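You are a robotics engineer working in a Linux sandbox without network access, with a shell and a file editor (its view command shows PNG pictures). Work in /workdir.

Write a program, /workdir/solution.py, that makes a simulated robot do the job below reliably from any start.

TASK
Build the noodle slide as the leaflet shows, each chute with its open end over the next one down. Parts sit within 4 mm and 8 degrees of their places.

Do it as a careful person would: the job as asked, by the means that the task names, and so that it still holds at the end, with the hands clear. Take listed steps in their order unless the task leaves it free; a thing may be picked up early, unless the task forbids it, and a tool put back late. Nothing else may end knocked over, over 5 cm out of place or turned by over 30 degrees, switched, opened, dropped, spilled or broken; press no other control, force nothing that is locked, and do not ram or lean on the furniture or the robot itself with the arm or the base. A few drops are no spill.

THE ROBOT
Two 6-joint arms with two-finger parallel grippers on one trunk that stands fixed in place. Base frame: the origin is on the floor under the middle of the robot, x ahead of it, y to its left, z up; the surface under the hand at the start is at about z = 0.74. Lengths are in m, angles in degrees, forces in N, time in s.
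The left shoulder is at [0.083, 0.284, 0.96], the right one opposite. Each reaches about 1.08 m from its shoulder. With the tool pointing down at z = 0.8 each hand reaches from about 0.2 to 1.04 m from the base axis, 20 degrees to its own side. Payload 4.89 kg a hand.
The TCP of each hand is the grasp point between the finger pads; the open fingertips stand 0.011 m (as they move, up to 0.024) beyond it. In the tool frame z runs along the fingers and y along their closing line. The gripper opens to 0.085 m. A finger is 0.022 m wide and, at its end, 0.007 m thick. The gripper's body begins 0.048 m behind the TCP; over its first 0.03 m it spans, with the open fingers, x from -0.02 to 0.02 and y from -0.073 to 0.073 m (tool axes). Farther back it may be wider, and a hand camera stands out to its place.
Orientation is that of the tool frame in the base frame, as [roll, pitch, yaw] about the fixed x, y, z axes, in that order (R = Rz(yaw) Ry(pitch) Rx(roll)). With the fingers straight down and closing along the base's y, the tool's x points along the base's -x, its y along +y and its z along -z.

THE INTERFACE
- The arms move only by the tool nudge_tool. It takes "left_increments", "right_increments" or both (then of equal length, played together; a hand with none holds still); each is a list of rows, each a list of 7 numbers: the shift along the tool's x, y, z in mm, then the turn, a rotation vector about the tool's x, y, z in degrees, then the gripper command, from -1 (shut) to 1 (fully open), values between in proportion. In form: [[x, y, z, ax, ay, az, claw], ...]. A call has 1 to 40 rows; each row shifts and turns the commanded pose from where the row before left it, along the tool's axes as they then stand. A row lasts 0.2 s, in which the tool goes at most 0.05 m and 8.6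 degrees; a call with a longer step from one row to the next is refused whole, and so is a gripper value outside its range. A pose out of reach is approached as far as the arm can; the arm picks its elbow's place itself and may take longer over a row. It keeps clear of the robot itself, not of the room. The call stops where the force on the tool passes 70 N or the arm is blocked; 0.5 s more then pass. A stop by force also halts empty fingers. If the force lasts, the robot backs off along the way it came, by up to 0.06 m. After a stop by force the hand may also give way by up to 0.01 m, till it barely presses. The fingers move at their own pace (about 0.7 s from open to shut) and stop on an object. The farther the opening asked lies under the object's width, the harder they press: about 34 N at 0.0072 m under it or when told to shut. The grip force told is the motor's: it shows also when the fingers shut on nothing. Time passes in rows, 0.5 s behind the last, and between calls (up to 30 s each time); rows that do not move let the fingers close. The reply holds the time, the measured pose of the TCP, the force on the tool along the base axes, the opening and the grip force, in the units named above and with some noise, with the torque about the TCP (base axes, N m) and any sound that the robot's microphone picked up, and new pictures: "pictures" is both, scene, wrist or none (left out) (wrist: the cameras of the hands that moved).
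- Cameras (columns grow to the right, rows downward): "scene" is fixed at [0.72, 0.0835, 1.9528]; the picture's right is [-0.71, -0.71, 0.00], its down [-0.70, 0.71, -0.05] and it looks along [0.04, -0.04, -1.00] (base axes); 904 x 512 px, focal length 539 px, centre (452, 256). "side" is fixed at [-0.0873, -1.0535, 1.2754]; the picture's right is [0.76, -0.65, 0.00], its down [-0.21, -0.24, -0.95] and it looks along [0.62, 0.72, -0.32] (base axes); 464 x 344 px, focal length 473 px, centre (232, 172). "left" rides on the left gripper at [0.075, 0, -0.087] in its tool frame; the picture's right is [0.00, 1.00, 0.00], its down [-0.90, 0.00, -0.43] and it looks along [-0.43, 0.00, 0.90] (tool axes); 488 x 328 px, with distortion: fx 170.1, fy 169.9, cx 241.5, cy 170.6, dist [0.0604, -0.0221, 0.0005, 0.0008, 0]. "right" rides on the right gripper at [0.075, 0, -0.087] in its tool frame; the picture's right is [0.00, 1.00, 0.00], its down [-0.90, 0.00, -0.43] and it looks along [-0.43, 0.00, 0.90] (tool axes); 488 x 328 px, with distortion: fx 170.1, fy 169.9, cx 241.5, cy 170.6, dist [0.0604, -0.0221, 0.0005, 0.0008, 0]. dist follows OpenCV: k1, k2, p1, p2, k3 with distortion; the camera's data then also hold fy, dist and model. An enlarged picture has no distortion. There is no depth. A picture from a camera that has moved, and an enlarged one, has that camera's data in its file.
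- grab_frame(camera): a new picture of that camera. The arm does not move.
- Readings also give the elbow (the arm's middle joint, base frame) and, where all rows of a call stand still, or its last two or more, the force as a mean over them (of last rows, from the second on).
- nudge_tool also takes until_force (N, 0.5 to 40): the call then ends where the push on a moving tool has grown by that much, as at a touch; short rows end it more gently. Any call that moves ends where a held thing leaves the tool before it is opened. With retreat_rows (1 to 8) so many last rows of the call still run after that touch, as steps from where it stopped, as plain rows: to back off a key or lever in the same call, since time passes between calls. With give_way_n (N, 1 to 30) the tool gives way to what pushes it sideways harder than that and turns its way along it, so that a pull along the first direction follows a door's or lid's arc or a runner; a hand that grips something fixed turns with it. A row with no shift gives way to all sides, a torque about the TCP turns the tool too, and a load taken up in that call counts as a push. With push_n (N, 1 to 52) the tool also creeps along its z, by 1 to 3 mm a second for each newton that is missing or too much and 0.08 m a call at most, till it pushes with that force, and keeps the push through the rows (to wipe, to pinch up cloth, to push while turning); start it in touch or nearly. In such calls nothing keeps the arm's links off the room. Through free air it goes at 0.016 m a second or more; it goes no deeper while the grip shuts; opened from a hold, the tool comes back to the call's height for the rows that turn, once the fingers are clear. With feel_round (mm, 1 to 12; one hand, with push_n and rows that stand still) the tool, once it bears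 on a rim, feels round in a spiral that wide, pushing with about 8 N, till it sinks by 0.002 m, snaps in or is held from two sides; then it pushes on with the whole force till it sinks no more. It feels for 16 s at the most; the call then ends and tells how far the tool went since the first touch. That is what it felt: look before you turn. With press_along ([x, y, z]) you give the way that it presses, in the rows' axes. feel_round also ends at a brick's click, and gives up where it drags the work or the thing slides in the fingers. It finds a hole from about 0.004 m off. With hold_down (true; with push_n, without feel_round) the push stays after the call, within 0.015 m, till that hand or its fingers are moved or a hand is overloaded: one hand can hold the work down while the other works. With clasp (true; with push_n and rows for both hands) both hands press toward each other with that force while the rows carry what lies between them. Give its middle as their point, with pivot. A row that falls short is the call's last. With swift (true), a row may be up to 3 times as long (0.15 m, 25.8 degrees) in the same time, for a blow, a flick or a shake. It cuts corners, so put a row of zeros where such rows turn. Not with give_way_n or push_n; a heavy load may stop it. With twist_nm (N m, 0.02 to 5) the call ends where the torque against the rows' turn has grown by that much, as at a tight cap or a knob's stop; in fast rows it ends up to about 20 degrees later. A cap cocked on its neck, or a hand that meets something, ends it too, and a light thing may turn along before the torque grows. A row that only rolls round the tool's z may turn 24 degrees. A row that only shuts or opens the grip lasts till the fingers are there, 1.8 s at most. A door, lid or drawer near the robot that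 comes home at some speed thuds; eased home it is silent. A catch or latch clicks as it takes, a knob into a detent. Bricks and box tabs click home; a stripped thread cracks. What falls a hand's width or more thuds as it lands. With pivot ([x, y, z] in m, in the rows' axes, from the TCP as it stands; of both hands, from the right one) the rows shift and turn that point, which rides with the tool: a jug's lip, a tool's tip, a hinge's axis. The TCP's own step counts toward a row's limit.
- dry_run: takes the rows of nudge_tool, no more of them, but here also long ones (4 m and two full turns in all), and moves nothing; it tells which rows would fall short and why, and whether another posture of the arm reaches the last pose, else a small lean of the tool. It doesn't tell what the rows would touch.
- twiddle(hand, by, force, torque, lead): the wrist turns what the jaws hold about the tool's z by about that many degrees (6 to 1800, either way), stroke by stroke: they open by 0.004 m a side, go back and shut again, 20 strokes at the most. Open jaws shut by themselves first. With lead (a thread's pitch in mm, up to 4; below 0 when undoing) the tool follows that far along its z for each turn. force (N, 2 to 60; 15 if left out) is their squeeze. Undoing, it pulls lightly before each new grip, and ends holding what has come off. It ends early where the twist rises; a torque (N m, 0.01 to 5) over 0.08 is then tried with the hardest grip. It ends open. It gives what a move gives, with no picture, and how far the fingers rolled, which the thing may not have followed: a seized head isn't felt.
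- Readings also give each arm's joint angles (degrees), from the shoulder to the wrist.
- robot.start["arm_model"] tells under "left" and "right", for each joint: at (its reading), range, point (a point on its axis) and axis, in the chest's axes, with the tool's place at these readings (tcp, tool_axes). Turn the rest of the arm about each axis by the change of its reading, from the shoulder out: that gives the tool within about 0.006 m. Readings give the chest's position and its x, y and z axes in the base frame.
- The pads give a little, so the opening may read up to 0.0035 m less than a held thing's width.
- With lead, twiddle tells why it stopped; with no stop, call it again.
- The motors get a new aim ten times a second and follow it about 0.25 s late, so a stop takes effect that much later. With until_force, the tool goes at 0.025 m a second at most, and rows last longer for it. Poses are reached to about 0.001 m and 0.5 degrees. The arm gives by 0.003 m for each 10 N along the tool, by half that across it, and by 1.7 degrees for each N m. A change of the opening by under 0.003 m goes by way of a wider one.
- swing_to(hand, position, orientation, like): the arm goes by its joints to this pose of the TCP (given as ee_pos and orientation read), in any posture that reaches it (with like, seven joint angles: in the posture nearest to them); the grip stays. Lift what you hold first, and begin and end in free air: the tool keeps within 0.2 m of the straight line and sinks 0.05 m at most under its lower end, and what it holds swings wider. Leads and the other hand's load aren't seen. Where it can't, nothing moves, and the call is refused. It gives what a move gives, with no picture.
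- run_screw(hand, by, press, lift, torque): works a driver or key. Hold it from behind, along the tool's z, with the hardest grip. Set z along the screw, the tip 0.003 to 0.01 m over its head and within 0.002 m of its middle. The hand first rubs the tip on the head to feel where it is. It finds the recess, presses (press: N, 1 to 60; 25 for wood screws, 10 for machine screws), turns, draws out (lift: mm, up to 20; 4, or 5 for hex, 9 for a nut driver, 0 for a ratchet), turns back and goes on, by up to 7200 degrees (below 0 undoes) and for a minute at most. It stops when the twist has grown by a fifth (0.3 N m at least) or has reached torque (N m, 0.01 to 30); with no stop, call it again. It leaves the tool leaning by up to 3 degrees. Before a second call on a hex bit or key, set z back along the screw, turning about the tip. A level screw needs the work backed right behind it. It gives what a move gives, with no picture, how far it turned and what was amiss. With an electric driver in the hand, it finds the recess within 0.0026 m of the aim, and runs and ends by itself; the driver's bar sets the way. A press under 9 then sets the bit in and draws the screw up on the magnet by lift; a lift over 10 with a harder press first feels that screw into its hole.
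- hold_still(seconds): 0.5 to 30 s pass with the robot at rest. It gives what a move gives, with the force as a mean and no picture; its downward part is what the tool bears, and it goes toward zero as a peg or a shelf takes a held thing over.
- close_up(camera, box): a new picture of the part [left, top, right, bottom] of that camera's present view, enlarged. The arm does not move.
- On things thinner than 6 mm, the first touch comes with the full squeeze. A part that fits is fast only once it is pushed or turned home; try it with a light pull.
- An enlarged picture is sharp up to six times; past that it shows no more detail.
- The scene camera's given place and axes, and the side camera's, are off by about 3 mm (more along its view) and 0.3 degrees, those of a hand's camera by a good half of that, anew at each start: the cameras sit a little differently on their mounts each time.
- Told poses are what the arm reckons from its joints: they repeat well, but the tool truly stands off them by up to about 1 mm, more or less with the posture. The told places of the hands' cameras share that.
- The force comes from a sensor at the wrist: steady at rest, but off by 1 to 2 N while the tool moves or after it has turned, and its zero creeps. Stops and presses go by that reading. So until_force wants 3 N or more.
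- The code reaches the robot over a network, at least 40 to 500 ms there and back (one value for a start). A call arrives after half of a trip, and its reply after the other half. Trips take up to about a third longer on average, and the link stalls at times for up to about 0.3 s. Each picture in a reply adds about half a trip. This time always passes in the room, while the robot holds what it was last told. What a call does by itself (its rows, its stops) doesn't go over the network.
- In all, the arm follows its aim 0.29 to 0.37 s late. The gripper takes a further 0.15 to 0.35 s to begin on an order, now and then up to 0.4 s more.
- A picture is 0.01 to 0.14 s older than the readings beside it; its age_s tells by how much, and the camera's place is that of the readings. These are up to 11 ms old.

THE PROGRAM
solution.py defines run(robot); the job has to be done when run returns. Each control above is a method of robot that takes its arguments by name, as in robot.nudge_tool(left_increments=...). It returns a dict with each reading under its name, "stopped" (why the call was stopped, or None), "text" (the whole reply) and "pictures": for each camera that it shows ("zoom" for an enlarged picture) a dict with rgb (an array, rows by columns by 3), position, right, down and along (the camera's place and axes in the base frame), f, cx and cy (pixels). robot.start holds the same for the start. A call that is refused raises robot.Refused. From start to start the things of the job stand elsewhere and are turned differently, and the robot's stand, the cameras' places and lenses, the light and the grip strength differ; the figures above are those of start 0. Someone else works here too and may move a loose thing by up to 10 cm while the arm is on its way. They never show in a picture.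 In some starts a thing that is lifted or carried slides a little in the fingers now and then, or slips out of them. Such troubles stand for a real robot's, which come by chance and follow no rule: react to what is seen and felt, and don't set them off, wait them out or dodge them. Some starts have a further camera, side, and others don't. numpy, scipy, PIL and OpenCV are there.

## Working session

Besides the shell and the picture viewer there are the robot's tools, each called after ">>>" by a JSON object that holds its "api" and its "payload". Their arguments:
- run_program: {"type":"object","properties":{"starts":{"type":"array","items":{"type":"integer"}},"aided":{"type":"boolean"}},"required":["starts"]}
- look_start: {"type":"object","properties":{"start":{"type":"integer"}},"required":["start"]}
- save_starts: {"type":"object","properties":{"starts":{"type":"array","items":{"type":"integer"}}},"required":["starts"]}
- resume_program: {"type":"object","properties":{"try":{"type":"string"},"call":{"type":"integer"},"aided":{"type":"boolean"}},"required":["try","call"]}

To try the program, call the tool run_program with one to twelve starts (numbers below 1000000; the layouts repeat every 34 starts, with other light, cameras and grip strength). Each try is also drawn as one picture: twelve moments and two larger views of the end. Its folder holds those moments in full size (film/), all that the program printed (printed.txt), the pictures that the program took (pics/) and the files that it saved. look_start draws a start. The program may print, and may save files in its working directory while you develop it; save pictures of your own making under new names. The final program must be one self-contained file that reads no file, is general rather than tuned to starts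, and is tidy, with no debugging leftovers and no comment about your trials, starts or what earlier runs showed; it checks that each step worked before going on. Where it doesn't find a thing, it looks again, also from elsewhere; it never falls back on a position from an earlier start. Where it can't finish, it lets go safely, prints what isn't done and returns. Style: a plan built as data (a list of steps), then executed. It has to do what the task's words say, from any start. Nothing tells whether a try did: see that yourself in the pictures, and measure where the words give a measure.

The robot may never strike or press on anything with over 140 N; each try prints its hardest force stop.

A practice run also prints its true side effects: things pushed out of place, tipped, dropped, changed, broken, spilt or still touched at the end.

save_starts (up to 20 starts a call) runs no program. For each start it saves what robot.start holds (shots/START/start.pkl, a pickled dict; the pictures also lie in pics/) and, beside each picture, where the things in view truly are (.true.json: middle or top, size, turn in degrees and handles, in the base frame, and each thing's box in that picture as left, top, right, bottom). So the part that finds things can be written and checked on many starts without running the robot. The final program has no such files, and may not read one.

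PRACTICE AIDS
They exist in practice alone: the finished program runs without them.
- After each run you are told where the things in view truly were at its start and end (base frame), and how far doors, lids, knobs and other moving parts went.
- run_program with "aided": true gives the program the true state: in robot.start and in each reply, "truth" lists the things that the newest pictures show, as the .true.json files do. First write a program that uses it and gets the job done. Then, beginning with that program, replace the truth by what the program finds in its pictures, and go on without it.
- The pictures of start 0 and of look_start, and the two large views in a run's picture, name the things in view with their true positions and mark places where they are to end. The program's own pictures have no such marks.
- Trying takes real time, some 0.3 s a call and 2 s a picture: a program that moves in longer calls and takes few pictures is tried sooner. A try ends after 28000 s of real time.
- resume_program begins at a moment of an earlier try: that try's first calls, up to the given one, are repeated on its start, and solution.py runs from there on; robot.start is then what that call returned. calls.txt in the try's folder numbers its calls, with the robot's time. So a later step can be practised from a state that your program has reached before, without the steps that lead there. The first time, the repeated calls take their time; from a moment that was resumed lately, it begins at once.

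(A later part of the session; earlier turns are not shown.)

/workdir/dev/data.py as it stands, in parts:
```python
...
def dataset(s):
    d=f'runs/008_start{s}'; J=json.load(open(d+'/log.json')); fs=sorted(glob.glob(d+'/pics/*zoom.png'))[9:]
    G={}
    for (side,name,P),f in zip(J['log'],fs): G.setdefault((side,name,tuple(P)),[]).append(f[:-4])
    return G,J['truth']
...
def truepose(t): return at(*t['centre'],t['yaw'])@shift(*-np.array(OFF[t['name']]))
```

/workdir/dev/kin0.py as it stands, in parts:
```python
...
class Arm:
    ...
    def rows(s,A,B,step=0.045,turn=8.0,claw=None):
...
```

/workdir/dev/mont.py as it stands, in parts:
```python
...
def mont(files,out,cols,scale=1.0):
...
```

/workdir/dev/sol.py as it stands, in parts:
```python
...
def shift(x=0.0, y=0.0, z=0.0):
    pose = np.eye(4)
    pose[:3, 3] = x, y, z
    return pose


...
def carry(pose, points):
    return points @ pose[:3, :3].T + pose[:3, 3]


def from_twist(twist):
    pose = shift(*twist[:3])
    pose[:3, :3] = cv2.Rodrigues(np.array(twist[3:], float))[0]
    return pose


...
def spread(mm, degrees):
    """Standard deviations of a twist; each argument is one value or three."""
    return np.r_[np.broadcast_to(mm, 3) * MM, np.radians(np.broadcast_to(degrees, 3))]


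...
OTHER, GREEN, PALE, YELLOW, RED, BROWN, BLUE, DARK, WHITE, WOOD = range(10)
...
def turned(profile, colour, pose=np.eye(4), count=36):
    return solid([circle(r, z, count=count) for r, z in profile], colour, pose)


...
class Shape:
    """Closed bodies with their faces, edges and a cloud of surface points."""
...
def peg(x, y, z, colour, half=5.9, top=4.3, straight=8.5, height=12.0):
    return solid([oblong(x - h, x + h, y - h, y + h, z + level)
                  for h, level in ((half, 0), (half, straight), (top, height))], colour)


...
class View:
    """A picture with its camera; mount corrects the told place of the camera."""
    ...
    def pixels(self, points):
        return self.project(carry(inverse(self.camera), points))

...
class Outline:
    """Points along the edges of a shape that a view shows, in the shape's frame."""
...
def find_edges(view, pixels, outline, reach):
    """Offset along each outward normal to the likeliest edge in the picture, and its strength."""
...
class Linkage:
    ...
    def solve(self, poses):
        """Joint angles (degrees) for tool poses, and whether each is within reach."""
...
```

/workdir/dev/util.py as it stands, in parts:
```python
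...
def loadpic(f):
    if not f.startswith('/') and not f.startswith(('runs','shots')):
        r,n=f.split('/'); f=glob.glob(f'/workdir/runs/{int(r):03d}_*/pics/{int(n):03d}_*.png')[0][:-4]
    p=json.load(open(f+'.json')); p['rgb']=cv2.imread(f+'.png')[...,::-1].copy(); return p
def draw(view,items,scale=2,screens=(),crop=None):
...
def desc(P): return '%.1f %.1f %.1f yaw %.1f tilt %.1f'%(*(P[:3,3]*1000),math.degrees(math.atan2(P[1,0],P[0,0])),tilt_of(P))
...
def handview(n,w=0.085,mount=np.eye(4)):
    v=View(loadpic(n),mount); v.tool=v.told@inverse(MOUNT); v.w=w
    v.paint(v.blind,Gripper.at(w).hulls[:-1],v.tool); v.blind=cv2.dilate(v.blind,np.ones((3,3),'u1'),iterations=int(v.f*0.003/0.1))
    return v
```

```bash
cd /workdir && cat dev/util.py dev/shapefit.py dev/data.py dev/truth.py; cat solution.py
```

```text
import sys,json,glob,importlib,os
sys.path.insert(0,'/workdir/dev')
import numpy as np, cv2
from mont import mont
from truth import truth
src=''.join(open(f).read() for f in sorted(glob.glob('/workdir/src/*.py')))
open('/workdir/dev/sol.py','w').write(src)
import sol
from sol import *
def loadpic(f):
    if not f.startswith('/') and not f.startswith(('runs','shots')):
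        r,n=f.split('/'); f=glob.glob(f'/workdir/runs/{int(r):03d}_*/pics/{int(n):03d}_*.png')[0][:-4]
    p=json.load(open(f+'.json')); p['rgb']=cv2.imread(f+'.png')[...,::-1].copy(); return p
def draw(view,items,scale=2,screens=(),crop=None):
    im=cv2.resize(np.clip(view.image[...,::-1]*1.1,0,255).astype('u1'),None,fx=scale,fy=scale,interpolation=cv2.INTER_CUBIC)
    allp=[]
    for shape,pose in items:
        o=Outline(shape,pose,view,screens,most=700)
        px=view.pixels(carry(pose,o.points)); allp.append(px)
        for p in px: cv2.circle(im,tuple(np.rint((p+.5)*scale-.5).astype(int).tolist()),1 if scale>=2 else 0,(255,0,255),-1)
    if crop:
        px=np.concatenate(allp)
        if len(px):
            c=(px.min(0)+px.max(0))/2*scale; h=max((px.max(0)-px.min(0)).max()*scale/2+15,30)
            im=cv2.resize(cv2.getRectSubPix(im,(int(2*h),int(2*h)),tuple(map(float,c))),(crop,crop),interpolation=cv2.INTER_AREA)
        else: im=np.zeros((crop,crop,3),'u1')
    return im
def at(x,y,z,yaw=0): return shift(x,y,z)@turn(Z_AXIS,yaw)
def desc(P): return '%.1f %.1f %.1f yaw %.1f tilt %.1f'%(*(P[:3,3]*1000),math.degrees(math.atan2(P[1,0],P[0,0])),tilt_of(P))
MOUNT=np.eye(4); MOUNT[:3]=np.array([[0,1,0],[-.9023,0,-.4311],[-.4311,0,.9023],[.075,0,-.087]]).T
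def handview(n,w=0.085,mount=np.eye(4)):
    v=View(loadpic(n),mount); v.tool=v.told@inverse(MOUNT); v.w=w
    v.paint(v.blind,Gripper.at(w).hulls[:-1],v.tool); v.blind=cv2.dilate(v.blind,np.ones((3,3),'u1'),iterations=int(v.f*0.003/0.1))
    return v
from util import *
from scipy.optimize import least_squares
def shapefit(make,params,groups,sig=2.0,rounds=(8,5,3,2,2),loose=spread(5,5)):
    "groups: list of (pose,[views],loose); every view also has its own small camera slack"
    names=list(params); x=np.array([params[n] for n in names],float); x0=x.copy()
    poses=[fit(make(**params),g[0],g[1],g[2]) for g in groups]
    for reach in rounds:
        S=make(**dict(zip(names,x))); rows=[];errs=[];ws=[]
        Sd=[make(**dict(zip(names,x+0.002*np.eye(len(x))[i]))) for i in range(len(x))]
        nv=sum(len(g[1]) for g in groups); n=len(x)+6*len(groups)+2*nv; vi=0
        for gi,g in enumerate(groups):
            for v in g[1]:
                P=poses[gi]; o=Outline(S,P,v,most=900); px=v.pixels(carry(P,o.points))
                off,st=find_edges(v,px,o,reach); J=np.zeros((len(px),n))
                for i,D in enumerate(Sd):
                    if D.edges.shape!=S.edges.shape: continue
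                    E=D.edges[o.edge]; q=E[:,0]+o.share[:,None]*(E[:,1]-E[:,0])
                    J[:,i]=((v.pixels(carry(P,q))-px)*o.normals).sum(1)/0.002
                for k in range(6):
                    t=np.zeros(6);t[k]=1e-5; Q=shift(*P[:3,3])@from_twist(t)@shift(*-P[:3,3])@P
                    J[:,len(x)+6*gi+k]=((v.pixels(carry(Q,o.points))-px)*o.normals).sum(1)/1e-5
                J[:,n-2*nv+2*vi:n-2*nv+2*vi+2]=o.normals; vi+=1
                rows.append(J);errs.append(off);ws.append(np.clip((st-2)/10,0,1))
        J=np.concatenate(rows);e=np.concatenate(errs);w0=np.concatenate(ws)
        pr=np.r_[np.full(len(x),sig),np.concatenate([g[2] for g in groups]),np.full(2*nv,0.3)]**-2.0
        d=np.zeros(n); cur=np.r_[x-x0,np.zeros(n-len(x))]
        for it in range(6):
            w=w0/(1+((e-J@d)/max(reach/2.5,0.7))**2)**2
            H=J.T@(J*w[:,None])+np.diag(pr); d=np.linalg.solve(H,J.T@(e*w)-pr*cur)
        x+=d[:len(x)]
        for gi in range(len(groups)):
            P=poses[gi]; poses[gi]=shift(*P[:3,3])@from_twist(d[len(x)+6*gi:len(x)+6*gi+6])@shift(*-P[:3,3])@P
        k=0
        for g in groups:
            for v in g[1]: v.centre=v.centre+d[n-2*nv+2*k:n-2*nv+2*k+2]; k+=1
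    sd=np.sqrt(np.diag(np.linalg.inv(H)))
    print(' '.join('%s=%.2f(%.2f)'%(a,b,c) for a,b,c in zip(names,x,sd)))
    for P in poses: print('   ',desc(P))
    S=make(**dict(zip(names,x)))
    return [(v,S,P) for g,P in zip(groups,poses) for v in g[1]]
V=lambda n: View(loadpic(n))
from shapefit import *
import pickle
pegs=[(-132,81),(-40,81),(65,81),(125,31),(77,-33)]
def mkbase(**k):
    return base_shape([(k[f'x{i}'],k[f'y{i}']) for i in range(5)],(k['rx'],k['ry']),(k['wx'],k['wy']),basin=(k['b0'],k['b1'],k['b2'],k['b3']),rim=k['rim'],wall=k['wall'],floor=k['floor'],ring=(k['r0'],k['r1'],k['r2']),fork=tuple(k[f'f{i}'] for i in range(5)),corner=k['corner'])
par={**{f'x{i}':p[0] for i,p in enumerate(pegs)},**{f'y{i}':p[1] for i,p in enumerate(pegs)},**dict(rx=-92,ry=-33,wx=-12,wy=-33,b0=-146,b1=34,b2=-98,b3=32,rim=35,wall=2.5,floor=16,r0=36.5,r1=34.5,r2=21,f0=9.2,f1=15,f2=19,f3=38,f4=50,corner=12)}
def dataset(s):
    d=f'runs/008_start{s}'; J=json.load(open(d+'/log.json')); fs=sorted(glob.glob(d+'/pics/*zoom.png'))[9:]
    G={}
    for (side,name,P),f in zip(J['log'],fs): G.setdefault((side,name,tuple(P)),[]).append(f[:-4])
    return G,J['truth']
OFF={'long post':(0,0,.042),'short post':(0,0,.024),'chute':(-.0015,0,.0205),'spout':(.0165,0,.019),'water wheel':(0,0,0),'noodle slide base':(0,0,.025)}
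def truepose(t): return at(*t['centre'],t['yaw'])@shift(*-np.array(OFF[t['name']]))
import json,glob
def truth(s):
    T={}
    for f in glob.glob(f'/workdir/shots/{s}/pics/*.true.json'):
        for t in json.load(open(f))['things']:
            T[(t['name'],tuple(t['centre']))]=t
    return list(T.values())
import itertools
import math

import cv2
import numpy as np
from scipy.spatial import cKDTree
from scipy.spatial.transform import Rotation

MM = 0.001
X_AXIS, Y_AXIS, Z_AXIS = np.eye(3)


# ---------------------------------------------------------------- poses

def shift(x=0.0, y=0.0, z=0.0):
    pose = np.eye(4)
    pose[:3, 3] = x, y, z
    return pose


def turn(axis, degrees):
    pose = np.eye(4)
    pose[:3, :3] = cv2.Rodrigues(np.asarray(axis, float) * math.radians(degrees))[0]
    return pose


def inverse(pose):
    out = np.eye(4)
    out[:3, :3] = pose[:3, :3].T
    out[:3, 3] = -pose[:3, :3].T @ pose[:3, 3]
    return out


def carry(pose, points):
    return points @ pose[:3, :3].T + pose[:3, 3]


def from_twist(twist):
    pose = shift(*twist[:3])
    pose[:3, :3] = cv2.Rodrigues(np.array(twist[3:], float))[0]
    return pose


def to_twist(pose):
    return np.r_[pose[:3, 3], Rotation.from_matrix(pose[:3, :3]).as_rotvec()]


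def gap(a, b):
    """Distance and angle (degrees) between two poses."""
    twist = to_twist(inverse(a) @ b)
    return np.linalg.norm(twist[:3]), math.degrees(np.linalg.norm(twist[3:]))


def between(a, b, share):
    """The pose that share of the straight way from a to b."""
    return a @ from_twist(to_twist(inverse(a) @ b) * share)


def unit(vectors):
    return vectors / (np.linalg.norm(vectors, axis=-1, keepdims=True) + 1e-12)


def tilt_of(pose):
    return math.degrees(math.acos(np.clip(pose[2, 2], -1, 1)))


def pointing(heading, lean=0.0):
    """Tool pointing down, then leaned toward the heading; the camera trails behind it."""
    return turn(Z_AXIS, heading) @ turn(Y_AXIS, 180 - lean)


def spread(mm, degrees):
    """Standard deviations of a twist; each argument is one value or three."""
    return np.r_[np.broadcast_to(mm, 3) * MM, np.radians(np.broadcast_to(degrees, 3))]


# ---------------------------------------------------------------- shapes (drawn in mm)

OTHER, GREEN, PALE, YELLOW, RED, BROWN, BLUE, DARK, WHITE, WOOD = range(10)


def circle(radius, z, x=0.0, y=0.0, count=36):
    a = np.arange(count) * 2 * math.pi / count
    return np.c_[x + radius * np.cos(a), y + radius * np.sin(a), np.full(count, z)]


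def oblong(x0, x1, y0, y1, z, corner=0.0):
    centres = [(x1 - corner, y1 - corner), (x0 + corner, y1 - corner),
               (x0 + corner, y0 + corner), (x1 - corner, y0 + corner)]
    steps = np.linspace(0, 1, 5) if corner else [0]
    return np.array([(x + corner * math.cos((k + s) * math.pi / 2),
                      y + corner * math.sin((k + s) * math.pi / 2), z)
                     for k, (x, y) in enumerate(centres) for s in steps])


def solid(rings, colour, pose=np.eye(4)):
    """Triangles of the closed body through the rings, and their colour."""
    rings = carry(pose, np.array(rings, float)) * MM
    ends = [np.broadcast_to(ring.mean(0), (1,) + ring.shape) for ring in (rings[0], rings[-1])]
    rings = np.concatenate([ends[0], rings, ends[1]])
    onward = np.roll(rings, -1, 1)
    faces = np.concatenate([np.stack(corners, 2).reshape(-1, 3, 3) for corners in (
        (rings[:-1], onward[:-1], onward[1:]), (rings[:-1], onward[1:], rings[1:]))])
    areas = np.linalg.norm(np.cross(faces[:, 1] - faces[:, 0], faces[:, 2] - faces[:, 0]), axis=1)
    faces = faces[areas > 1e-12]
    return (faces if np.linalg.det(faces).sum() > 0 else faces[:, ::-1]), colour


def turned(profile, colour, pose=np.eye(4), count=36):
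    return solid([circle(r, z, count=count) for r, z in profile], colour, pose)


def block(x0, x1, y0, y1, z0, z1, colour=OTHER, pose=np.eye(4)):
    return solid([oblong(x0, x1, y0, y1, z) for z in (z0, z1)], colour, pose)


class Shape:
    """Closed bodies with their faces, edges and a cloud of surface points."""

    def __init__(self, *bodies):
        self.bodies = bodies
        self.faces = np.concatenate([faces for faces, _ in bodies])
        self.colours = np.concatenate([np.broadcast_to(c, len(f)) for f, c in bodies])
        cross = np.cross(self.faces[:, 1] - self.faces[:, 0], self.faces[:, 2] - self.faces[:, 0])
        self.normals = unit(cross)
        self.hulls = [np.unique(faces.reshape(-1, 3).round(6), axis=0) for faces, _ in bodies]
        self.corners = np.concatenate(self.hulls)
        self.middle = (self.corners.min(0) + self.corners.max(0)) / 2
        self.radius = np.linalg.norm(self.corners - self.middle, axis=1).max()
        self._find_edges()
        self._scatter(np.linalg.norm(cross, axis=1) / 2)

    def _find_edges(self):
        body = np.concatenate([np.full(len(f), k) for k, (f, _) in enumerate(self.bodies)])
        keys = np.round(self.faces * 1e6).astype(int).tolist()
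        seen, ends, sides = {}, [], []
        for face, k in itertools.product(range(len(keys)), range(3)):
            a, b = tuple(keys[face][k]), tuple(keys[face][(k + 1) % 3])
            other = seen.pop((body[face], b, a), None)
            if other is None:
                seen[body[face], a, b] = face
            elif self.normals[face] @ self.normals[other] < 0.9995:
                line = np.linspace(a, b, 2 + int(math.dist(a, b) / 12000)) * 1e-6
                ends += zip(line[:-1], line[1:])
                sides += [(face, other)] * (len(line) - 1)
        self.edges, self.sides = np.array(ends), np.array(sides)
        self.creased = np.prod(self.normals[self.sides], 1).sum(1) < 0.9

    def _scatter(self, areas, spacing=4 * MM):
        random = np.random.default_rng(0)
        chosen = random.choice(len(areas), int(3 * areas.sum() / spacing ** 2), p=areas / areas.sum())
        inner = np.einsum('nk,nkj->nj', random.dirichlet([1, 1, 1], len(chosen)), self.faces[chosen])
        points = np.concatenate([self.edges[self.creased, 0], inner])
        self.cloud = points[np.unique(np.floor(points / spacing), axis=0, return_index=True)[1]]


def peg(x, y, z, colour, half=5.9, top=4.3, straight=8.5, height=12.0):
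    return solid([oblong(x - h, x + h, y - h, y + h, z + level)
                  for h, level in ((half, 0), (half, straight), (top, height))], colour)


def post_shape(height, colour, body=12.0, collar=13.0, band=5.0, slope=1.5, **peg_size):
    profile = [(body, 0), (body, height - band - slope), (collar, height - band), (collar, height)]
    return Shape(turned(profile, colour), peg(0, 0, height, colour, **peg_size))


def chute_shape(back=-66.0, front=66.0, outer=20.0, inner=17.0, axis=37.0, slope=3.0, wall=3.0,
                cap=20.5, stub=12.0):
    tipped = shift(0, 0, axis) @ turn(Y_AXIS, slope)
    arc = np.radians(np.linspace(0, 180, 15))
    section = [(back, inner), (back, outer), (front, outer), (front, inner)]
    faces, _ = solid([[(x, r * math.cos(a), -r * math.sin(a)) for x, r in section] for a in arc],
                     GREEN, tipped)
    across = carry(inverse(tipped), faces / MM)[..., 1:]
    outside = np.linalg.norm(across, axis=2).min(1) > outer - 0.5
    end = solid([[(x, cap * math.cos(a), -cap * math.sin(a)) for a in arc]
                 for x in (back - wall, back)], GREEN, tipped)
    return Shape((faces, np.where(outside, GREEN, PALE)), end,
                 turned([(stub, 0), (stub, axis - inner - 1)], GREEN))


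def spout_shape(radius=15.0, height=36.0, dome=2.0, level=30.0, droop=7.0, length=47.0, bore=6.8):
    nozzle = shift(0, 0, level) @ turn(Y_AXIS, 90 + droop)
    return Shape(turned([(radius, 0), (radius, height - 1), (radius - 1, height + 0.3),
                         (radius / 2, height + dome - 0.4), (1, height + dome)], RED),
                 turned([(bore, radius - 2), (bore, length)], RED, nozzle, 24))


def cup_shape(foot=30.0, neck=37.0, rim=39.0, mouth=35.0, height=40.0, lip=3.0, floor=3.0):
    return Shape(turned([(foot, 0), (neck, height - lip), (rim, height - lip), (rim, height),
                         (mouth, height), (foot - 2, floor)], YELLOW, count=48))


def wheel_shape(radius=22.0, half=13.0, disc=2.0, axle=3.0, reach=24.0, core=19.0):
    profile = [(axle, -reach), (axle, -half), (radius, -half), (radius, disc - half), (core, disc - half)]
    return Shape(turned(profile + [(r, -z) for r, z in profile[::-1]], BROWN, turn(X_AXIS, -90)))


def base_shape(pegs, ring_at, wheel_at, plate=14.0, basin=(-145, 33, -98, 32), rim=34.0, wall=3.0,
               floor=16.0, ring=(36.5, 33.5, 22.0), fork=(10.0, 15.0, 19.0, 38.0, 50.0), corner=10.0):
    x0, x1, y0, y1 = basin
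    inside = (x0 + wall, x1 - wall, y0 + wall, y1 - wall)
    bodies = [solid([oblong(-155, 155, -107, 107, z, 16) for z in (0, plate)], WHITE),
              solid([oblong(*basin, plate, corner), oblong(*basin, rim, corner),
                     oblong(*inside, rim, corner - wall), oblong(*inside, floor, corner - wall)], BLUE),
              turned([(ring[0], floor), (ring[0], ring[2]), (ring[1], ring[2]), (ring[1], floor + 0.01)],
                     BLUE, shift(*ring_at), 48)]
    bodies += [peg(x, y, plate, DARK) for x, y in pegs]
    half, near, far, seat, top = fork
    for side in (-1, 1):
        ys = sorted((side * near, side * far))
        bodies.append(block(-half, half, *ys, floor, seat, BLUE, shift(*wheel_at)))
        for way in (-1, 1):
            bodies.append(solid([oblong(*sorted((way * x, way * half)), *ys, z)
                                 for x, z in ((3.6, seat), (3.6, top - 6), (7.5, top))],
                                BLUE, shift(*wheel_at)))
    return Shape(*bodies)


# ---------------------------------------------------------------- the robot's own geometry

def finger_tip(opening):
    """How far the fingertips stand beyond the TCP."""
    return (math.sqrt(57 ** 2 - (opening / MM / 2 - 5.7) ** 2) - 32.5) * MM


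class Gripper:
    """Fingers, palm and camera in the tool frame, as six-sided bodies."""
    made = {}

    @classmethod
    def at(cls, opening):
        key = round(opening / MM)
        if key not in cls.made:
            cls.made[key] = cls(key)
        return cls.made[key]

    def __init__(self, opening):
        y, z = opening / 2, finger_tip(opening * MM) / MM
        elbow = -68 - 0.3 * max(opening - 26, 0)
        finger = [(11, [(y, z), (y + 7, z), (y + 7, z - 37), (y, z - 37)]),
                  (8, [(y + 7, z - 6), (y + 13, z - 6), (y + 14, z - 37), (y + 7, z - 37)]),
                  (18, [(y + 1, z - 36), (y + 15, z - 36), (20, -80), (6, -74)]),
                  (14, [(y + 13, z - 32), (y + 33, z - 42), (73, elbow), (38, -88)])]
        bodies = [solid([[(x, side * b, c) for b, c in section] for x in (-half, half)], DARK)
                  for half, section in finger for side in (-1, 1)]
        bodies += [solid([oblong(-15, 15, -24, 24, -47), oblong(-28, 28, -43, 43, -82)], DARK),
                   block(-30, 30, -43, 43, -100, -82), block(-58, -30, -18, 18, -122, -81),
                   solid([oblong(66, 98, -15, 15, -83), oblong(30, 98, -15, 15, -122)], DARK)]
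        self.faces = np.concatenate([faces for faces, _ in bodies[:-1]])
        self.hulls = [np.unique(faces.reshape(-1, 3), axis=0) for faces, _ in bodies]
        self.corners = np.concatenate(self.hulls)
        planes = []
        for (faces, _), hull in zip(bodies, self.hulls):
            normals = unit(np.cross(faces[:, 1] - faces[:, 0], faces[:, 2] - faces[:, 0]))
            normals = np.resize(np.unique(normals.round(4), axis=0), (6, 3))
            planes.append(np.c_[normals, -(hull @ normals.T).max(0)])
        self.planes = np.array(planes).transpose(2, 1, 0).reshape(4, -1).astype(np.float32)

    def distances(self, points):
        """Least distance of any of the points from each body."""
        heights = points.astype(np.float32) @ self.planes[:3] + self.planes[3]
        return heights.reshape(len(points), 6, -1).max(1).min(0, initial=1.0)


class Linkage:
    """Closed-form kinematics of one arm with its elbow up and its wrist outward."""

    def __init__(self, start, side):
        model = start['arm_model'][side]
        points, across = np.array(model['point']), np.array(model['axis'][1])
        flat = points - np.outer((points - points[0]) @ across, across)
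        self.sign = 1 if side == 'left' else -1
        self.root = np.array(start['chest position']) + points[0]
        self.upper, self.fore, self.link = np.linalg.norm(flat[[3, 4, 5]] - flat[[1, 3, 4]], axis=1)
        self.offset = (points[5] - points[0]) @ across
        self.length = (np.array(model['tcp']) - points[5]) @ model['tool_axes'][2]
        self.limits = np.array(model['range'])[[0, 1, 3, 4, 5, 6]] + (4, -4)
        self.limits[2, 0], self.limits[4] = 12, (25, 155)

    def solve(self, poses):
        """Joint angles (degrees) for tool poses, and whether each is within reach."""
        x_tool, z_tool = poses[..., :3, 0], poses[..., :3, 2]
        wrist = poses[..., :3, 3] - self.length * z_tool - self.root
        radial = np.sqrt(np.maximum(wrist[..., 0] ** 2 + wrist[..., 1] ** 2 - self.offset ** 2, 1e-6))
        pan = np.arctan2(wrist[..., 1], wrist[..., 0]) - np.arctan2(self.offset, radial)
        out = np.stack([np.cos(pan), np.sin(pan), 0 * pan], -1)
        across = np.cross(Z_AXIS, out)
        link = unit(np.cross(z_tool, across))
        rise = np.arctan2(link[..., 2], (link * out).sum(-1))
        x, z = radial - self.link * np.cos(rise), wrist[..., 2] - self.link * np.sin(rise)
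        elbow = np.arccos(np.clip((x * x + z * z - self.upper ** 2 - self.fore ** 2)
                                  / (2 * self.upper * self.fore), -1, 1))
        lift = np.arctan2(x, z) - np.arctan2(self.fore * np.sin(elbow), self.upper + self.fore * np.cos(elbow))
        sway = np.arcsin(np.clip((z_tool * across).sum(-1), -1, 1))
        roll = np.arctan2((np.cross(link, x_tool) * z_tool).sum(-1), -(link * x_tool).sum(-1))
        joints = np.degrees(np.stack([-self.sign * pan, lift, elbow, lift + elbow + rise,
                                      math.pi / 2 + self.sign * sway, self.sign * roll], -1))
        return joints, ((joints >= self.limits[:, 0]) & (joints <= self.limits[:, 1])).all(-1)

    def place(self, joints):
        """Tool pose and the chain of points from shoulder to gripper for joint angles."""
        pan, lift, elbow, pitch, sway, roll = np.radians(joints)
        out = np.array([math.cos(pan), -self.sign * math.sin(pan), 0])
        across = np.array([-out[1], out[0], 0])
        upper, fore, link = (out * math.sin(a) + Z_AXIS * math.cos(a)
                             for a in (lift, lift + elbow, lift + elbow - pitch + math.pi / 2))
        down = Z_AXIS * -(link @ out) + out * link[2]
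        z_tool = down * math.sin(sway) - self.sign * across * math.cos(sway)
        side = across * math.sin(sway) + self.sign * down * math.cos(sway)
        x_tool = -link * math.cos(roll) - self.sign * side * math.sin(roll)
        y_tool = side * math.cos(roll) - self.sign * link * math.sin(roll)
        chain = np.cumsum([self.root + self.offset * across, self.upper * upper, -self.offset * across,
                           self.fore * fore, self.offset * across, self.link * link,
                           (self.length - 0.11) * z_tool], axis=0)
        pose = np.eye(4)
        pose[:3] = np.array([x_tool, y_tool, z_tool, chain[5] + self.length * z_tool]).T
        return pose, chain

import numpy as np, math
from scipy.spatial.transform import Rotation as Rot
UP=np.array([0,0,1.0])
def rot(axis,deg):
    a=np.asarray(axis,float)
    return Rot.from_rotvec(a/np.linalg.norm(a)*math.radians(deg)).as_matrix()
def rz(deg): return rot(UP,deg)
def pose(R=None,p=(0,0,0)):
    T=np.eye(4)
    if R is not None: T[:3,:3]=R
    T[:3,3]=p
    return T
def tool(p,heading=0,lean=0):
    "heading 0: camera toward the robot; lean>0: fingers point away from camera side (camera low)"
    return pose(rz(heading)@rot((0,1,0),-lean)@np.diag([-1.,1,-1]),p)
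def fk(m,q):
    T=np.eye(4); pts=[]
    for i in range(7):
        ax=np.array(m['axis'][i]); p=np.array(m['point'][i])
        pts.append(T[:3,:3]@p+T[:3,3])
        if np.linalg.norm(ax)<0.5: continue
        R=rot(ax,q[i]-m['at'][i])
        T=T@pose(R,p-R@p)
    return T@pose(np.array(m['tool_axes']).T,m['tcp']),pts
class Arm:
    def __init__(s,robot,side):
        s.robot=robot; s.side=side; s.claw=1.0; s.read(robot.start); s.cmd=s.T.copy(); s.quiet=True
    def read(s,r):
        s.last=r
        s.T=pose(Rot.from_euler('xyz',r[s.side+'_orientation'],degrees=True).as_matrix(),r[s.side+'_ee_pos'])
        s.force=np.array(r[s.side+'_contact_force']); s.width=r[s.side+'_grip_width']; s.q=r[s.side+'_joint angles']
    def rows(s,A,B,step=0.045,turn=8.0,claw=None):
        rv=Rot.from_matrix(A[:3,:3].T@B[:3,:3]).as_rotvec(degrees=True)
        d=B[:3,3]-A[:3,3]
        n=max(1,math.ceil(np.linalg.norm(d)/step),math.ceil(np.linalg.norm(rv)/turn))
        out=[]
        for i in range(n):
            R=A[:3,:3]@Rot.from_rotvec(rv*i/n,degrees=True).as_matrix()
            out.append([*map(float,R.T@d/n*1000),*map(float,rv/n),float(s.claw)])
        return out
    def send(s,rows,**kw):
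        for i in range(0,len(rows),40):
            r=s.robot.nudge_tool(**{s.side+'_increments':rows[i:i+40]},**kw)
            s.read(r)
            if r['stopped']:
                if not kw.get('until_force'): print('STOP',r['stopped'])
                break
        return r
    def go(s,*Ts,step=0.045,still=1,**kw):
        rows=[];A=s.cmd
        for B in Ts: rows+=s.rows(A,B,step); A=B
        rows+=[[0,0,0,0,0,0,float(s.claw)]]*still
        r=s.send(rows,**kw)
        s.cmd=A if not r['stopped'] else s.T.copy()
        if not s.quiet or np.linalg.norm(s.T[:3,3]-A[:3,3])>0.003 and not kw.get('until_force'): print(s.side,'t',r['time_s'],'err mm',np.round((s.T[:3,3]-A[:3,3])*1000,2),'deg',np.round(Rot.from_matrix(s.T[:3,:3]@A[:3,:3].T).as_rotvec(degrees=True),2),'F',s.force,'w',s.width)
        return r
    def grip(s,w):
        s.claw=max(-1,min(1,w/0.085*2-1))
        r=s.send([[0,0,0,0,0,0,float(s.claw)]]*2)
        if w==0: print(s.side,'grip',w,s.width,r[s.side+'_grip_force'],s.force)
        return r
    def camera(s):
        return s.T@np.array([0.075,0,-0.087,1]), s.T[:3,:3]@np.array([[0,1,0],[-.9023,0,-.4311],[-.4311,0,.9023]]).T
    def zoom(s,P,z):
        c,R=s.camera(); d=R.T@(np.asarray(P)-c[:3])
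        x,y=d[0]/d[2],d[1]/d[2]; r2=x*x+y*y; k=1+.0604*r2-.0221*r2*r2
        u=241.5+170.1*x*k; v=170.6+169.9*y*k
        w,h=244/z,164/z
        u=min(max(u,w),488-w); v=min(max(v,h),328-h)
        return s.robot.close_up(camera=s.side,box=[u-w,v-h,u+w,v+h])
def camat(P,dist,heading,elev_from_vertical):
    "tool pose whose camera looks at P from dist"
    T=tool((0,0,0),heading,elev_from_vertical-25.54)
    R=T[:3,:3]
    d=R@np.array([-.4311,0,.9023]); 
    # aim a little above the fingers
    d=rot(R[:,1],12)@d
    T[:3,3]=np.asarray(P)-d*dist-R@np.array([0.075,0,-0.087])
    return T
def ik(side,T):
    s=1 if side=='left' else -1
    zt=T[:3,2]; W=T[:3,3]-0.242*zt-np.array([0.06,0.42*s,0.96])
    d=math.hypot(W[0],W[1]); off=-0.134*s
    phi=math.atan2(W[1],W[0])-math.asin(off/d); r=math.sqrt(d*d-off*off)
    u=np.array([math.cos(phi),math.sin(phi),0]); n=np.array([-u[1],u[0],0])
    a=np.cross(zt,n); a/=np.linalg.norm(a)
    x,z=r-0.1*(a@u),W[2]-0.1*a[2]
    D=math.hypot(x,z); c=(D*D-.425**2-.392**2)/(2*.425*.392)
    if abs(c)>1: return None
    q4=math.acos(c); q2=math.atan2(x,z)-math.atan2(.392*math.sin(q4),.425+.392*c)
    q5=q2+q4+math.atan2(a[2],a@u); q6=math.pi/2+s*math.asin(zt@n)
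    q7=s*math.atan2(np.cross(-a,T[:3,0])@-zt,-a@T[:3,0])
    return np.degrees([-s*phi,q2,0,q4,q5,q6,q7])
def lookfrom(side,C,P,prefer=None,off=12):
    best=None
    d=np.asarray(P,float)-C; d/=np.linalg.norm(d)
    dt=rot((0,1,0),-off)@np.array([-.4311,0,.9023])
    R0=Rot.align_vectors([d],[dt])[0].as_matrix()
    for roll in range(0,360,10):
        R=rot(d,roll)@R0
        T=pose(R,C-R@np.array([0.075,0,-0.087])); q=ik(side,T)
        if q is None or q[3]<15 or q[3]>150 or abs(q[6])>165 or abs(q[5]-90)>65 or not -55<q[4]<260: continue
        sc=R[2,2]+0.002*abs(q[6]) if prefer is None else -R[:,2]@prefer
        if best is None or sc<best[0]: best=(sc,T,q)
    return best[1:] if best else (None,None)
import json
def run(robot):
    L=Arm(robot,'left'); R=Arm(robot,'right')
    K={s:Linkage(robot.start,s) for s in ('left','right')}
    T=robot.start['truth']; log=[]
    def go(A,G):
        q0=K[A.side].solve(A.cmd)[0]; q1=K[A.side].solve(G)[0]
        n=int(np.abs(q1-q0).max()/7)+1
        A.go(*[K[A.side].place(q0+(q1-q0)*(i+1)/n)[0] for i in range(n)],still=3)
    park={'left':tool((0.40,0.45,1.0)),'right':tool((0.40,-0.45,1.0))}
    go(L,park['left']); go(R,park['right'])
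    robot.grab_frame(camera='scene')
    for u in range(3):
        for v in range(3): robot.close_up(camera='scene',box=[u*301,v*170,u*301+301,v*170+171])
    def views(A,name,P,size,zmin,heads,d0=0.2):
        for h,el in heads:
            for d in np.arange(d0,0.4,0.01):
                G=camat(P,d,h,el)
                if G[2,3]>zmin and K[A.side].solve(G)[1]:
                    go(A,G); A.zoom(P,min(6,max(1.3,d*328/170/size))); log.append((A.side,name,list(map(float,P)))); break
    B=[t for t in T if 'base' in t['name']][0]
    for A in (L,R):
        s=1 if A is L else -1
        views(A,'base',np.array(B['centre']),0.3,0.87,[(-s*25+h,e) for h,e in ((0,30),(80,45),(150,25),(-80,45),(-150,25),(0,60))])
        for name in (['long post','short post','cup'] if A is L else ['chute','spout','water wheel']):
            C=[t['centre'] for t in T if t['name']==name] if name!='cup' else [[0.93,0.33,0.765]] if abs(B['centre'][0]-0.879)<0.002 else []
            if not C: continue
            P=min(C,key=lambda c:abs(c[0]-0.76)+abs(c[1]-0.3*s)*0.3)
            go(A,tool((0.7,0.2*s,1.0)))
            views(A,name,np.array(P),{'chute':0.16,'short post':0.07}.get(name,0.1),0.86,[(0,20),(70,50),(160,35),(-70,50),(0,60)],0.16)
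        go(A,tool((0.7,0.2*s,1.0))); go(A,park[A.side])
    json.dump({'log':log,'truth':T},open('log.json','w'))
```

View /workdir/start0/pics/000_scene.png

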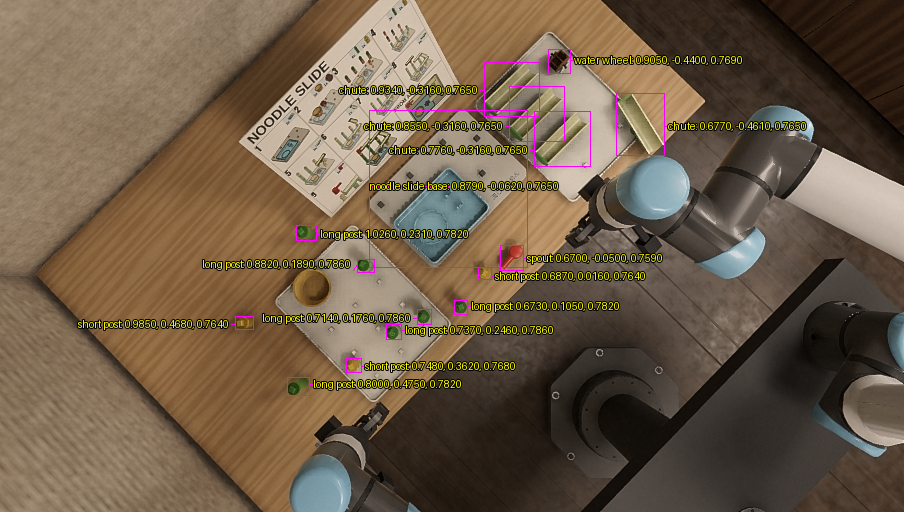

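```bash
cd /workdir && cat dev/t.py; cat dev/mont.py; ls runs/008_start0/pics | head -80; cat shots/0/pics/000_scene.true.json | head -c 1500
```

```text
from data import *
S=mkbase(**par); groups=[]; M={}
for s in (0,5,13):
    G,T=dataset(s); B=truepose([t for t in T if 'base' in t['name']][0]); print('true',desc(B))
    for (side,name,P),fs in G.items():
        if name!='base': continue
        vs=[handview(f) for f in fs]
        P=fit(S,B,vs,spread((3,3,3),(0.1,0.1,2)),mount_loose=spread(2,0.2)); print(s,side,len(vs),desc(P),np.round(to_twist(vs[0].mount)*[1000,1000,1000,57,57,57],2))
        print('    per view',[np.round((fit(S,P,[v],spread((3,3,0.01),(0.01,0.01,2)),reaches=(3,2))-P)[:2,3]*1000,1).tolist() for v in vs])
        M[s,side]=vs[0].mount; groups.append((P,vs,spread((3,3,1),(0.1,0.1,2))))
pickle.dump(M,open('dev/mounts.pkl','wb'))
out=shapefit(mkbase,par,groups,rounds=(3,3,2,2))
mont([draw(v,[(S,P)],scale=1.3) for v,S,P in out[:6]],'dev/m.png',3)
import sys, cv2, numpy as np
def mont(files,out,cols,scale=1.0):
    ims=[cv2.imread(f) if isinstance(f,str) else f for f in files]
    ims=[cv2.resize(i,None,fx=scale,fy=scale,interpolation=cv2.INTER_AREA if scale<1 else cv2.INTER_CUBIC) for i in ims]
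    h=max(i.shape[0] for i in ims); w=max(i.shape[1] for i in ims)
    rows=(len(ims)+cols-1)//cols
    M=np.zeros((rows*h,cols*w,3),np.uint8)
    for k,i in enumerate(ims):
        if i.ndim==2: i=cv2.cvtColor(i,cv2.COLOR_GRAY2BGR)
        M[k//cols*h:k//cols*h+i.shape[0],k%cols*w:k%cols*w+i.shape[1]]=i
    cv2.imwrite(out,M)
if __name__=='__main__':
    mont(sys.argv[4:],sys.argv[1],int(sys.argv[2]),float(sys.argv[3]))
000_left.json
000_left.png
000_right.json
000_right.png
000_scene.json
000_scene.png
000_side.json
000_side.png
004_scene.json
004_scene.png
005_zoom.json
005_zoom.png
006_zoom.json
006_zoom.png
007_zoom.json
007_zoom.png
008_zoom.json
008_zoom.png
009_zoom.json
009_zoom.png
010_zoom.json
010_zoom.png
011_zoom.json
011_zoom.png
012_zoom.json
012_zoom.png
013_zoom.json
013_zoom.png
016_zoom.json
016_zoom.png
020_zoom.json
020_zoom.png
022_zoom.json
022_zoom.png
025_zoom.json
025_zoom.png
028_zoom.json
028_zoom.png
030_zoom.json
030_zoom.png
034_zoom.json
034_zoom.png
037_zoom.json
037_zoom.png
039_zoom.json
039_zoom.png
042_zoom.json
042_zoom.png
044_zoom.json
044_zoom.png
048_zoom.json
048_zoom.png
054_zoom.json
054_zoom.png
058_zoom.json
058_zoom.png
060_zoom.json
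060_zoom.png
063_zoom.json
063_zoom.png
066_zoom.json
066_zoom.png
068_zoom.json
068_zoom.png
072_zoom.json
072_zoom.png
075_zoom.json
075_zoom.png
077_zoom.json
077_zoom.png
080_zoom.json
080_zoom.png
082_zoom.json
082_zoom.png
086_zoom.json
086_zoom.png
089_zoom.json
089_zoom.png
{"time_s": 0.0, "things": [{"name": "noodle slide base", "centre": [0.879, -0.062, 0.765], "size": [0.31, 0.214, 0.05], "yaw": -89.0, "tilt": 0, "foot_top_z": [0.74, 0.79], "box": [369, 110, 527, 267]}, {"name": "short post", "centre": [0.687, 0.016, 0.764], "size": [0.026, 0.026, 0.048], "yaw": -65.0, "tilt": 0, "foot_top_z": [0.74, 0.788], "box": [478, 267, 491, 279]}, {"name": "chute", "centre": [0.677, -0.461, 0.765], "size": [0.135, 0.041, 0.041], "yaw": 167.0, "tilt": 0, "foot_top_z": [0.744, 0.785], "box": [616, 93, 664, 155]}, {"name": "long post", "centre": [0.737, 0.246, 0.786], "size": [0.026, 0.026, 0.084], "yaw": -176.0, "tilt": 0, "foot_top_z": [0.744, 0.828], "box": [386, 324, 401, 339]}, {"name": "chute", "centre": [0.776, -0.316, 0.765], "size": [0.135, 0.041, 0.041], "yaw": -90.0, "tilt": 0, "foot_top_z": [0.744, 0.785], "box": [534, 111, 590, 166]}, {"name": "long post", "centre": [0.8, 0.475, 0.782], "size": [0.026, 0.026, 0.084], "yaw": -157.0, "tilt": 0, "foot_top_z": [0.74, 0.824], "box": [287, 377, 309, 395]}, {"name": "short post", "centre": [0.985, 0.468, 0.764], "size": [0.026, 0.026, 0.048], "yaw": -38.0, "tilt": 0, "foot_top_z": [0.74, 0.788], "box": [235, 316, 253, 329]}, {"name": "chute", "centre": [0.855, -0.316, 0.765], "size": [0.135, 0.041, 0.041], "yaw": -90.0, "tilt": 0, "foot_top_z": [0.744, 0.785], "box": [509, 86, 564, 141]}, {"name": "long post", "centre": [0.714, 0.176, 0.786], "size": [0.026, 0.026, 0.084], "yaw": -77.0, "tilt": 0, "
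```

```bash
cd /workdir && cat > dev/shapefit.py <<'EOF'
from util import *
def shapefit(kinds,groups,sig=2.0,rounds=(8,5,3,2,2),slack=0.4,verbose=True):
    """kinds: {name:(make,params)}; groups: list of (name,pose,[views],loose,camera key)"""
    names=[(k,n) for k in kinds for n in kinds[k][1]]; x=np.array([kinds[k][1][n] for k,n in names],float); x0=x.copy()
    def build(k,x): return kinds[k][0](**{n:v for (kk,n),v in zip(names,x) if kk==k})
    cams=sorted({g[4] for g in groups}); M={c:np.zeros(6) for c in cams}
    S={k:build(k,x) for k in kinds}
    poses=[g[1] for g in groups]; acc=[np.zeros(6) for g in groups]
    nv=sum(len(g[2]) for g in groups); a=len(x); b=a+6*len(groups); c=b+6*len(cams); n=c+2*nv
    for ri,reach in enumerate(rounds):
        S={k:build(k,x) for k in kinds}; rows=[];errs=[];ws=[]
        Sd=[build(names[i][0],x+0.002*np.eye(len(x))[i]) for i in range(len(x))]; vi=0
        for gi,g in enumerate(groups):
            for v in g[2]:
                P=poses[gi]; v.mount=from_twist(M[g[4]]); o=Outline(S[g[0]],P,v,most=600); px=v.pixels(carry(P,o.points)); vi+=1
                if not len(px): continue
                off,st=find_edges(v,px,o,reach); J=np.zeros((len(px),n),'f4')
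                for i,D in enumerate(Sd):
                    if names[i][0]!=g[0] or D.edges.shape!=S[g[0]].edges.shape or reach>8: continue
                    E=D.edges[o.edge]; q=E[:,0]+o.share[:,None]*(E[:,1]-E[:,0])
                    J[:,i]=((v.pixels(carry(P,q))-px)*o.normals).sum(1)/0.002
                for k in range(6):
                    t=np.zeros(6);t[k]=1e-5; Q=shift(*P[:3,3])@from_twist(t)@shift(*-P[:3,3])@P
                    J[:,a+6*gi+k]=((v.pixels(carry(Q,o.points))-px)*o.normals).sum(1)/1e-5
                    v.mount=from_twist(M[g[4]]+t)
                    J[:,b+6*cams.index(g[4])+k]=((v.pixels(carry(P,o.points))-px)*o.normals).sum(1)/1e-5
                    v.mount=from_twist(M[g[4]])
                J[:,c+2*vi-2:c+2*vi]=o.normals*v.f/200
                rows.append(J);errs.append(off);ws.append(np.clip((st-2)/10,0,1))
        J=np.concatenate(rows).astype(float);e=np.concatenate(errs);w0=np.concatenate(ws)
        pr=np.r_[np.full(len(x),sig),np.concatenate([g[3] for g in groups]),np.tile(spread(2,0.2),len(cams)),np.full(2*nv,slack*0.2)]**-2.0
        d=np.zeros(n); cur=np.r_[x-x0,np.concatenate(acc),np.concatenate([M[k] for k in cams]),np.zeros(2*nv)]
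        for it in range(6):
            w=w0/(1+((e-J@d)/max(reach/2.5,0.7))**2)**2/4
            H=J.T@(J*w[:,None])+np.diag(pr); d=np.linalg.solve(H,J.T@(e*w)-pr*cur)
        x+=d[:a]
        for gi in range(len(groups)):
            P=poses[gi]; t=d[a+6*gi:a+6*gi+6]; acc[gi]+=t; poses[gi]=shift(*P[:3,3])@from_twist(t)@shift(*-P[:3,3])@P
        for i,k in enumerate(cams): M[k]=M[k]+d[b+6*i:b+6*i+6]
    sl=d[c:].reshape(-1,2); k=0
    for g in groups:
        for v in g[2]: v.centre=v.centre+sl[k]*v.f/200; v.mount=from_twist(M[g[4]]); k+=1
    sd=np.sqrt(np.diag(np.linalg.inv(H)))
    for kk in kinds: print(kk,' '.join('%s=%.2f(%.2f)'%(n[1],b,c) for n,b,c in zip(names,x,sd) if n[0]==kk))
    if verbose:
        for g,P in zip(groups,poses): print('   ',g[0],g[4],desc(P),'|',desc(g[1]))
        for k in cams: print(k,np.round(M[k]*[1000,1000,1000,57,57,57],2))
        print('slack rms mm at 200',np.sqrt((sl**2).mean()))
    S={k:build(k,x) for k in kinds}
    return [(v,S[g[0]],P) for g,P in zip(groups,poses) for v in g[2]],M
V=lambda n: View(loadpic(n))
EOF
cat > dev/t.py <<'EOF'
from data import *
import functools,inspect
def defaults(f): return {k:v.default for k,v in inspect.signature(f).parameters.items() if isinstance(v.default,float)}
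def post(height,half,top,straight,ph,colour,**k):
    return Shape(turned([(k['body'],0),(k['body'],height-k['band']-k['slope']),(k['collar'],height-k['band']),(k['collar'],height)],colour),peg(0,0,height,colour,half,top,straight,ph))
pp=dict(half=5.9,top=4.3,straight=8.5,ph=12,body=12,collar=13,band=5,slope=1.5)
kinds={'long post':(functools.partial(post,colour=GREEN),dict(height=72,**pp)),'short post':(functools.partial(post,colour=YELLOW),dict(height=36,**pp)),
 'chute':(chute_shape,defaults(chute_shape)),'spout':(spout_shape,defaults(spout_shape)),'water wheel':(wheel_shape,defaults(wheel_shape)),'base':(mkbase,par)}
groups=[]
for s in (0,5,13):
    G,T=dataset(s)
    for (side,name,P),fs in G.items():
        if name=='cup': continue
        t=[t for t in T if np.allclose(t['centre'],P)][0]
        if t['tilt']: print('tilt',s,name,t['tilt']); continue
        groups.append((name,truepose(t),[handview(f) for f in fs],spread((1,1,0.3),(0.1,0.1,1)),(s,side)))
out,M=shapefit(kinds,groups,rounds=(16,12,8,5,3,2,2))
pickle.dump(M,open('dev/mounts.pkl','wb'))
sel=[o for o in out if o[1].radius<0.1][:24]
mont([draw(v,[(S,P)],crop=300) for v,S,P in sel],'dev/m.png',6)
EOF
time python3 dev/t.py
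```

```text
tilt 0 water wheel 11
tilt 5 water wheel 11
tilt 13 water wheel 11
long post height=72.06(0.17) half=6.01(0.02) top=4.02(0.03) straight=9.89(0.08) ph=11.93(0.06) body=12.40(0.03) collar=12.98(0.03) band=8.22(0.10) slope=1.50(2.00)
short post height=36.02(0.10) half=6.02(0.02) top=4.03(0.02) straight=9.87(0.05) ph=11.93(0.05) body=12.75(0.03) collar=13.00(0.03) band=5.07(1.57) slope=1.61(1.78)
chute back=-66.00(2.00) front=66.00(2.00) outer=20.00(2.00) inner=17.00(2.00) axis=36.54(0.19) slope=3.00(2.00) wall=1.91(0.09) cap=20.95(0.13) stub=12.46(0.27)
spout radius=15.05(0.02) height=36.14(0.11) dome=2.00(2.00) level=29.52(0.14) droop=7.10(0.16) length=47.09(0.07) bore=6.91(0.03)
water wheel radius=22.00(2.00) half=13.00(2.00) disc=2.00(2.00) axle=3.00(2.00) reach=24.00(2.00) core=19.00(2.00)
base x0=-131.88(0.66) x1=-40.19(0.70) x2=65.10(0.43) x3=125.12(0.41) x4=77.24(0.42) y0=80.99(0.75) y1=80.53(0.61) y2=80.48(0.34) y3=32.00(0.46) y4=-31.95(0.33) rx=-91.46(0.38) ry=-34.73(0.32) wx=-11.68(0.34) wy=-31.81(0.30) b0=-144.57(0.43) b1=32.12(0.28) b2=-98.51(0.15) b3=29.07(0.31) rim=37.68(0.22) wall=0.03(0.10) floor=17.62(0.34) r0=36.33(0.24) r1=36.38(0.18) r2=17.97(0.44) f0=8.90(0.26) f1=15.46(0.31) f2=19.47(0.34) f3=38.45(1.06) f4=50.76(0.66) corner=12.25(0.58)
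    base (0, 'left') 879.5 -61.6 739.9 yaw -89.2 tilt 0.0 | 879.0 -62.0 740.0 yaw -89.0 tilt 0.0
    long post (0, 'left') 737.4 245.9 743.5 yaw -176.0 tilt 0.0 | 737.0 246.0 744.0 yaw -176.0 tilt 0.0
    short post (0, 'left') 748.4 361.8 743.8 yaw 77.2 tilt 0.0 | 748.0 362.0 744.0 yaw 77.0 tilt 0.0
    base (0, 'right') 877.3 -61.9 739.8 yaw -89.3 tilt 0.0 | 879.0 -62.0 740.0 yaw -89.0 tilt 0.0
    chute (0, 'right') 775.2 -317.1 744.5 yaw -90.0 tilt 0.0 | 776.0 -317.5 744.5 yaw -90.0 tilt 0.0
    spout (0, 'right') 670.1 -66.6 739.5 yaw 94.1 tilt 0.0 | 671.2 -66.5 740.0 yaw 94.0 tilt 0.0
    base (5, 'left') 850.3 50.0 739.9 yaw -88.5 tilt 0.0 | 850.0 50.0 740.0 yaw -88.0 tilt 0.0
    long post (5, 'left') 724.3 395.5 743.5 yaw 112.1 tilt 0.0 | 724.0 396.0 744.0 yaw 112.0 tilt 0.0
    short post (5, 'left') 647.2 204.4 740.1 yaw 35.0 tilt 0.0 | 647.0 205.0 740.0 yaw 35.0 tilt 0.0
    base (5, 'right') 848.9 49.7 739.9 yaw -88.1 tilt 0.0 | 850.0 50.0 740.0 yaw -88.0 tilt 0.0
    chute (5, 'right') 775.6 -217.1 744.5 yaw -89.8 tilt 0.0 | 776.0 -217.5 744.5 yaw -90.0 tilt 0.0
    spout (5, 'right') 801.3 -347.3 743.5 yaw -98.3 tilt 0.0 | 801.6 -346.7 744.0 yaw -99.0 tilt 0.0
    base (13, 'left') 817.6 46.3 739.8 yaw -179.9 tilt 0.1 | 817.0 45.0 740.0 yaw 180.0 tilt 0.0
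    long post (13, 'left') 793.9 196.5 739.9 yaw 98.3 tilt 0.0 | 794.0 196.0 740.0 yaw 98.0 tilt 0.0
    short post (13, 'left') 817.9 362.5 744.0 yaw 126.2 tilt 0.0 | 818.0 362.0 744.0 yaw 126.0 tilt 0.0
    base (13, 'right') 817.3 44.9 740.1 yaw 179.8 tilt 0.0 | 817.0 45.0 740.0 yaw 180.0 tilt 0.0
    chute (13, 'right') 776.8 -216.8 744.5 yaw -90.0 tilt 0.1 | 776.0 -217.5 744.5 yaw -90.0 tilt 0.0
    spout (13, 'right') 796.7 -315.2 743.6 yaw -95.8 tilt 0.0 | 795.7 -315.6 744.0 yaw -96.0 tilt 0.0
(0, 'left') [-2.34 -1.26 -2.18 -0.29 -0.02 -0.04]
(0, 'right') [-0.71 -0.67 -2.58 -0.14 -0.01 -0.01]
(5, 'left') [-0.08 -0.24 -2.37 -0.4  -0.17  0.13]
(5, 'right') [-0.67 -0.55 -2.69 -0.24 -0.04  0.06]
(13, 'left') [ 0.42 -0.8   2.34 -0.14  0.04 -0.04]
(13, 'right') [ 2.26 -0.74  1.39  0.06 -0.01 -0.  ]
slack rms mm at 200 0.055774304200212205
real	0m23.047s
user	0m27.702s
sys	0m1.106s
```

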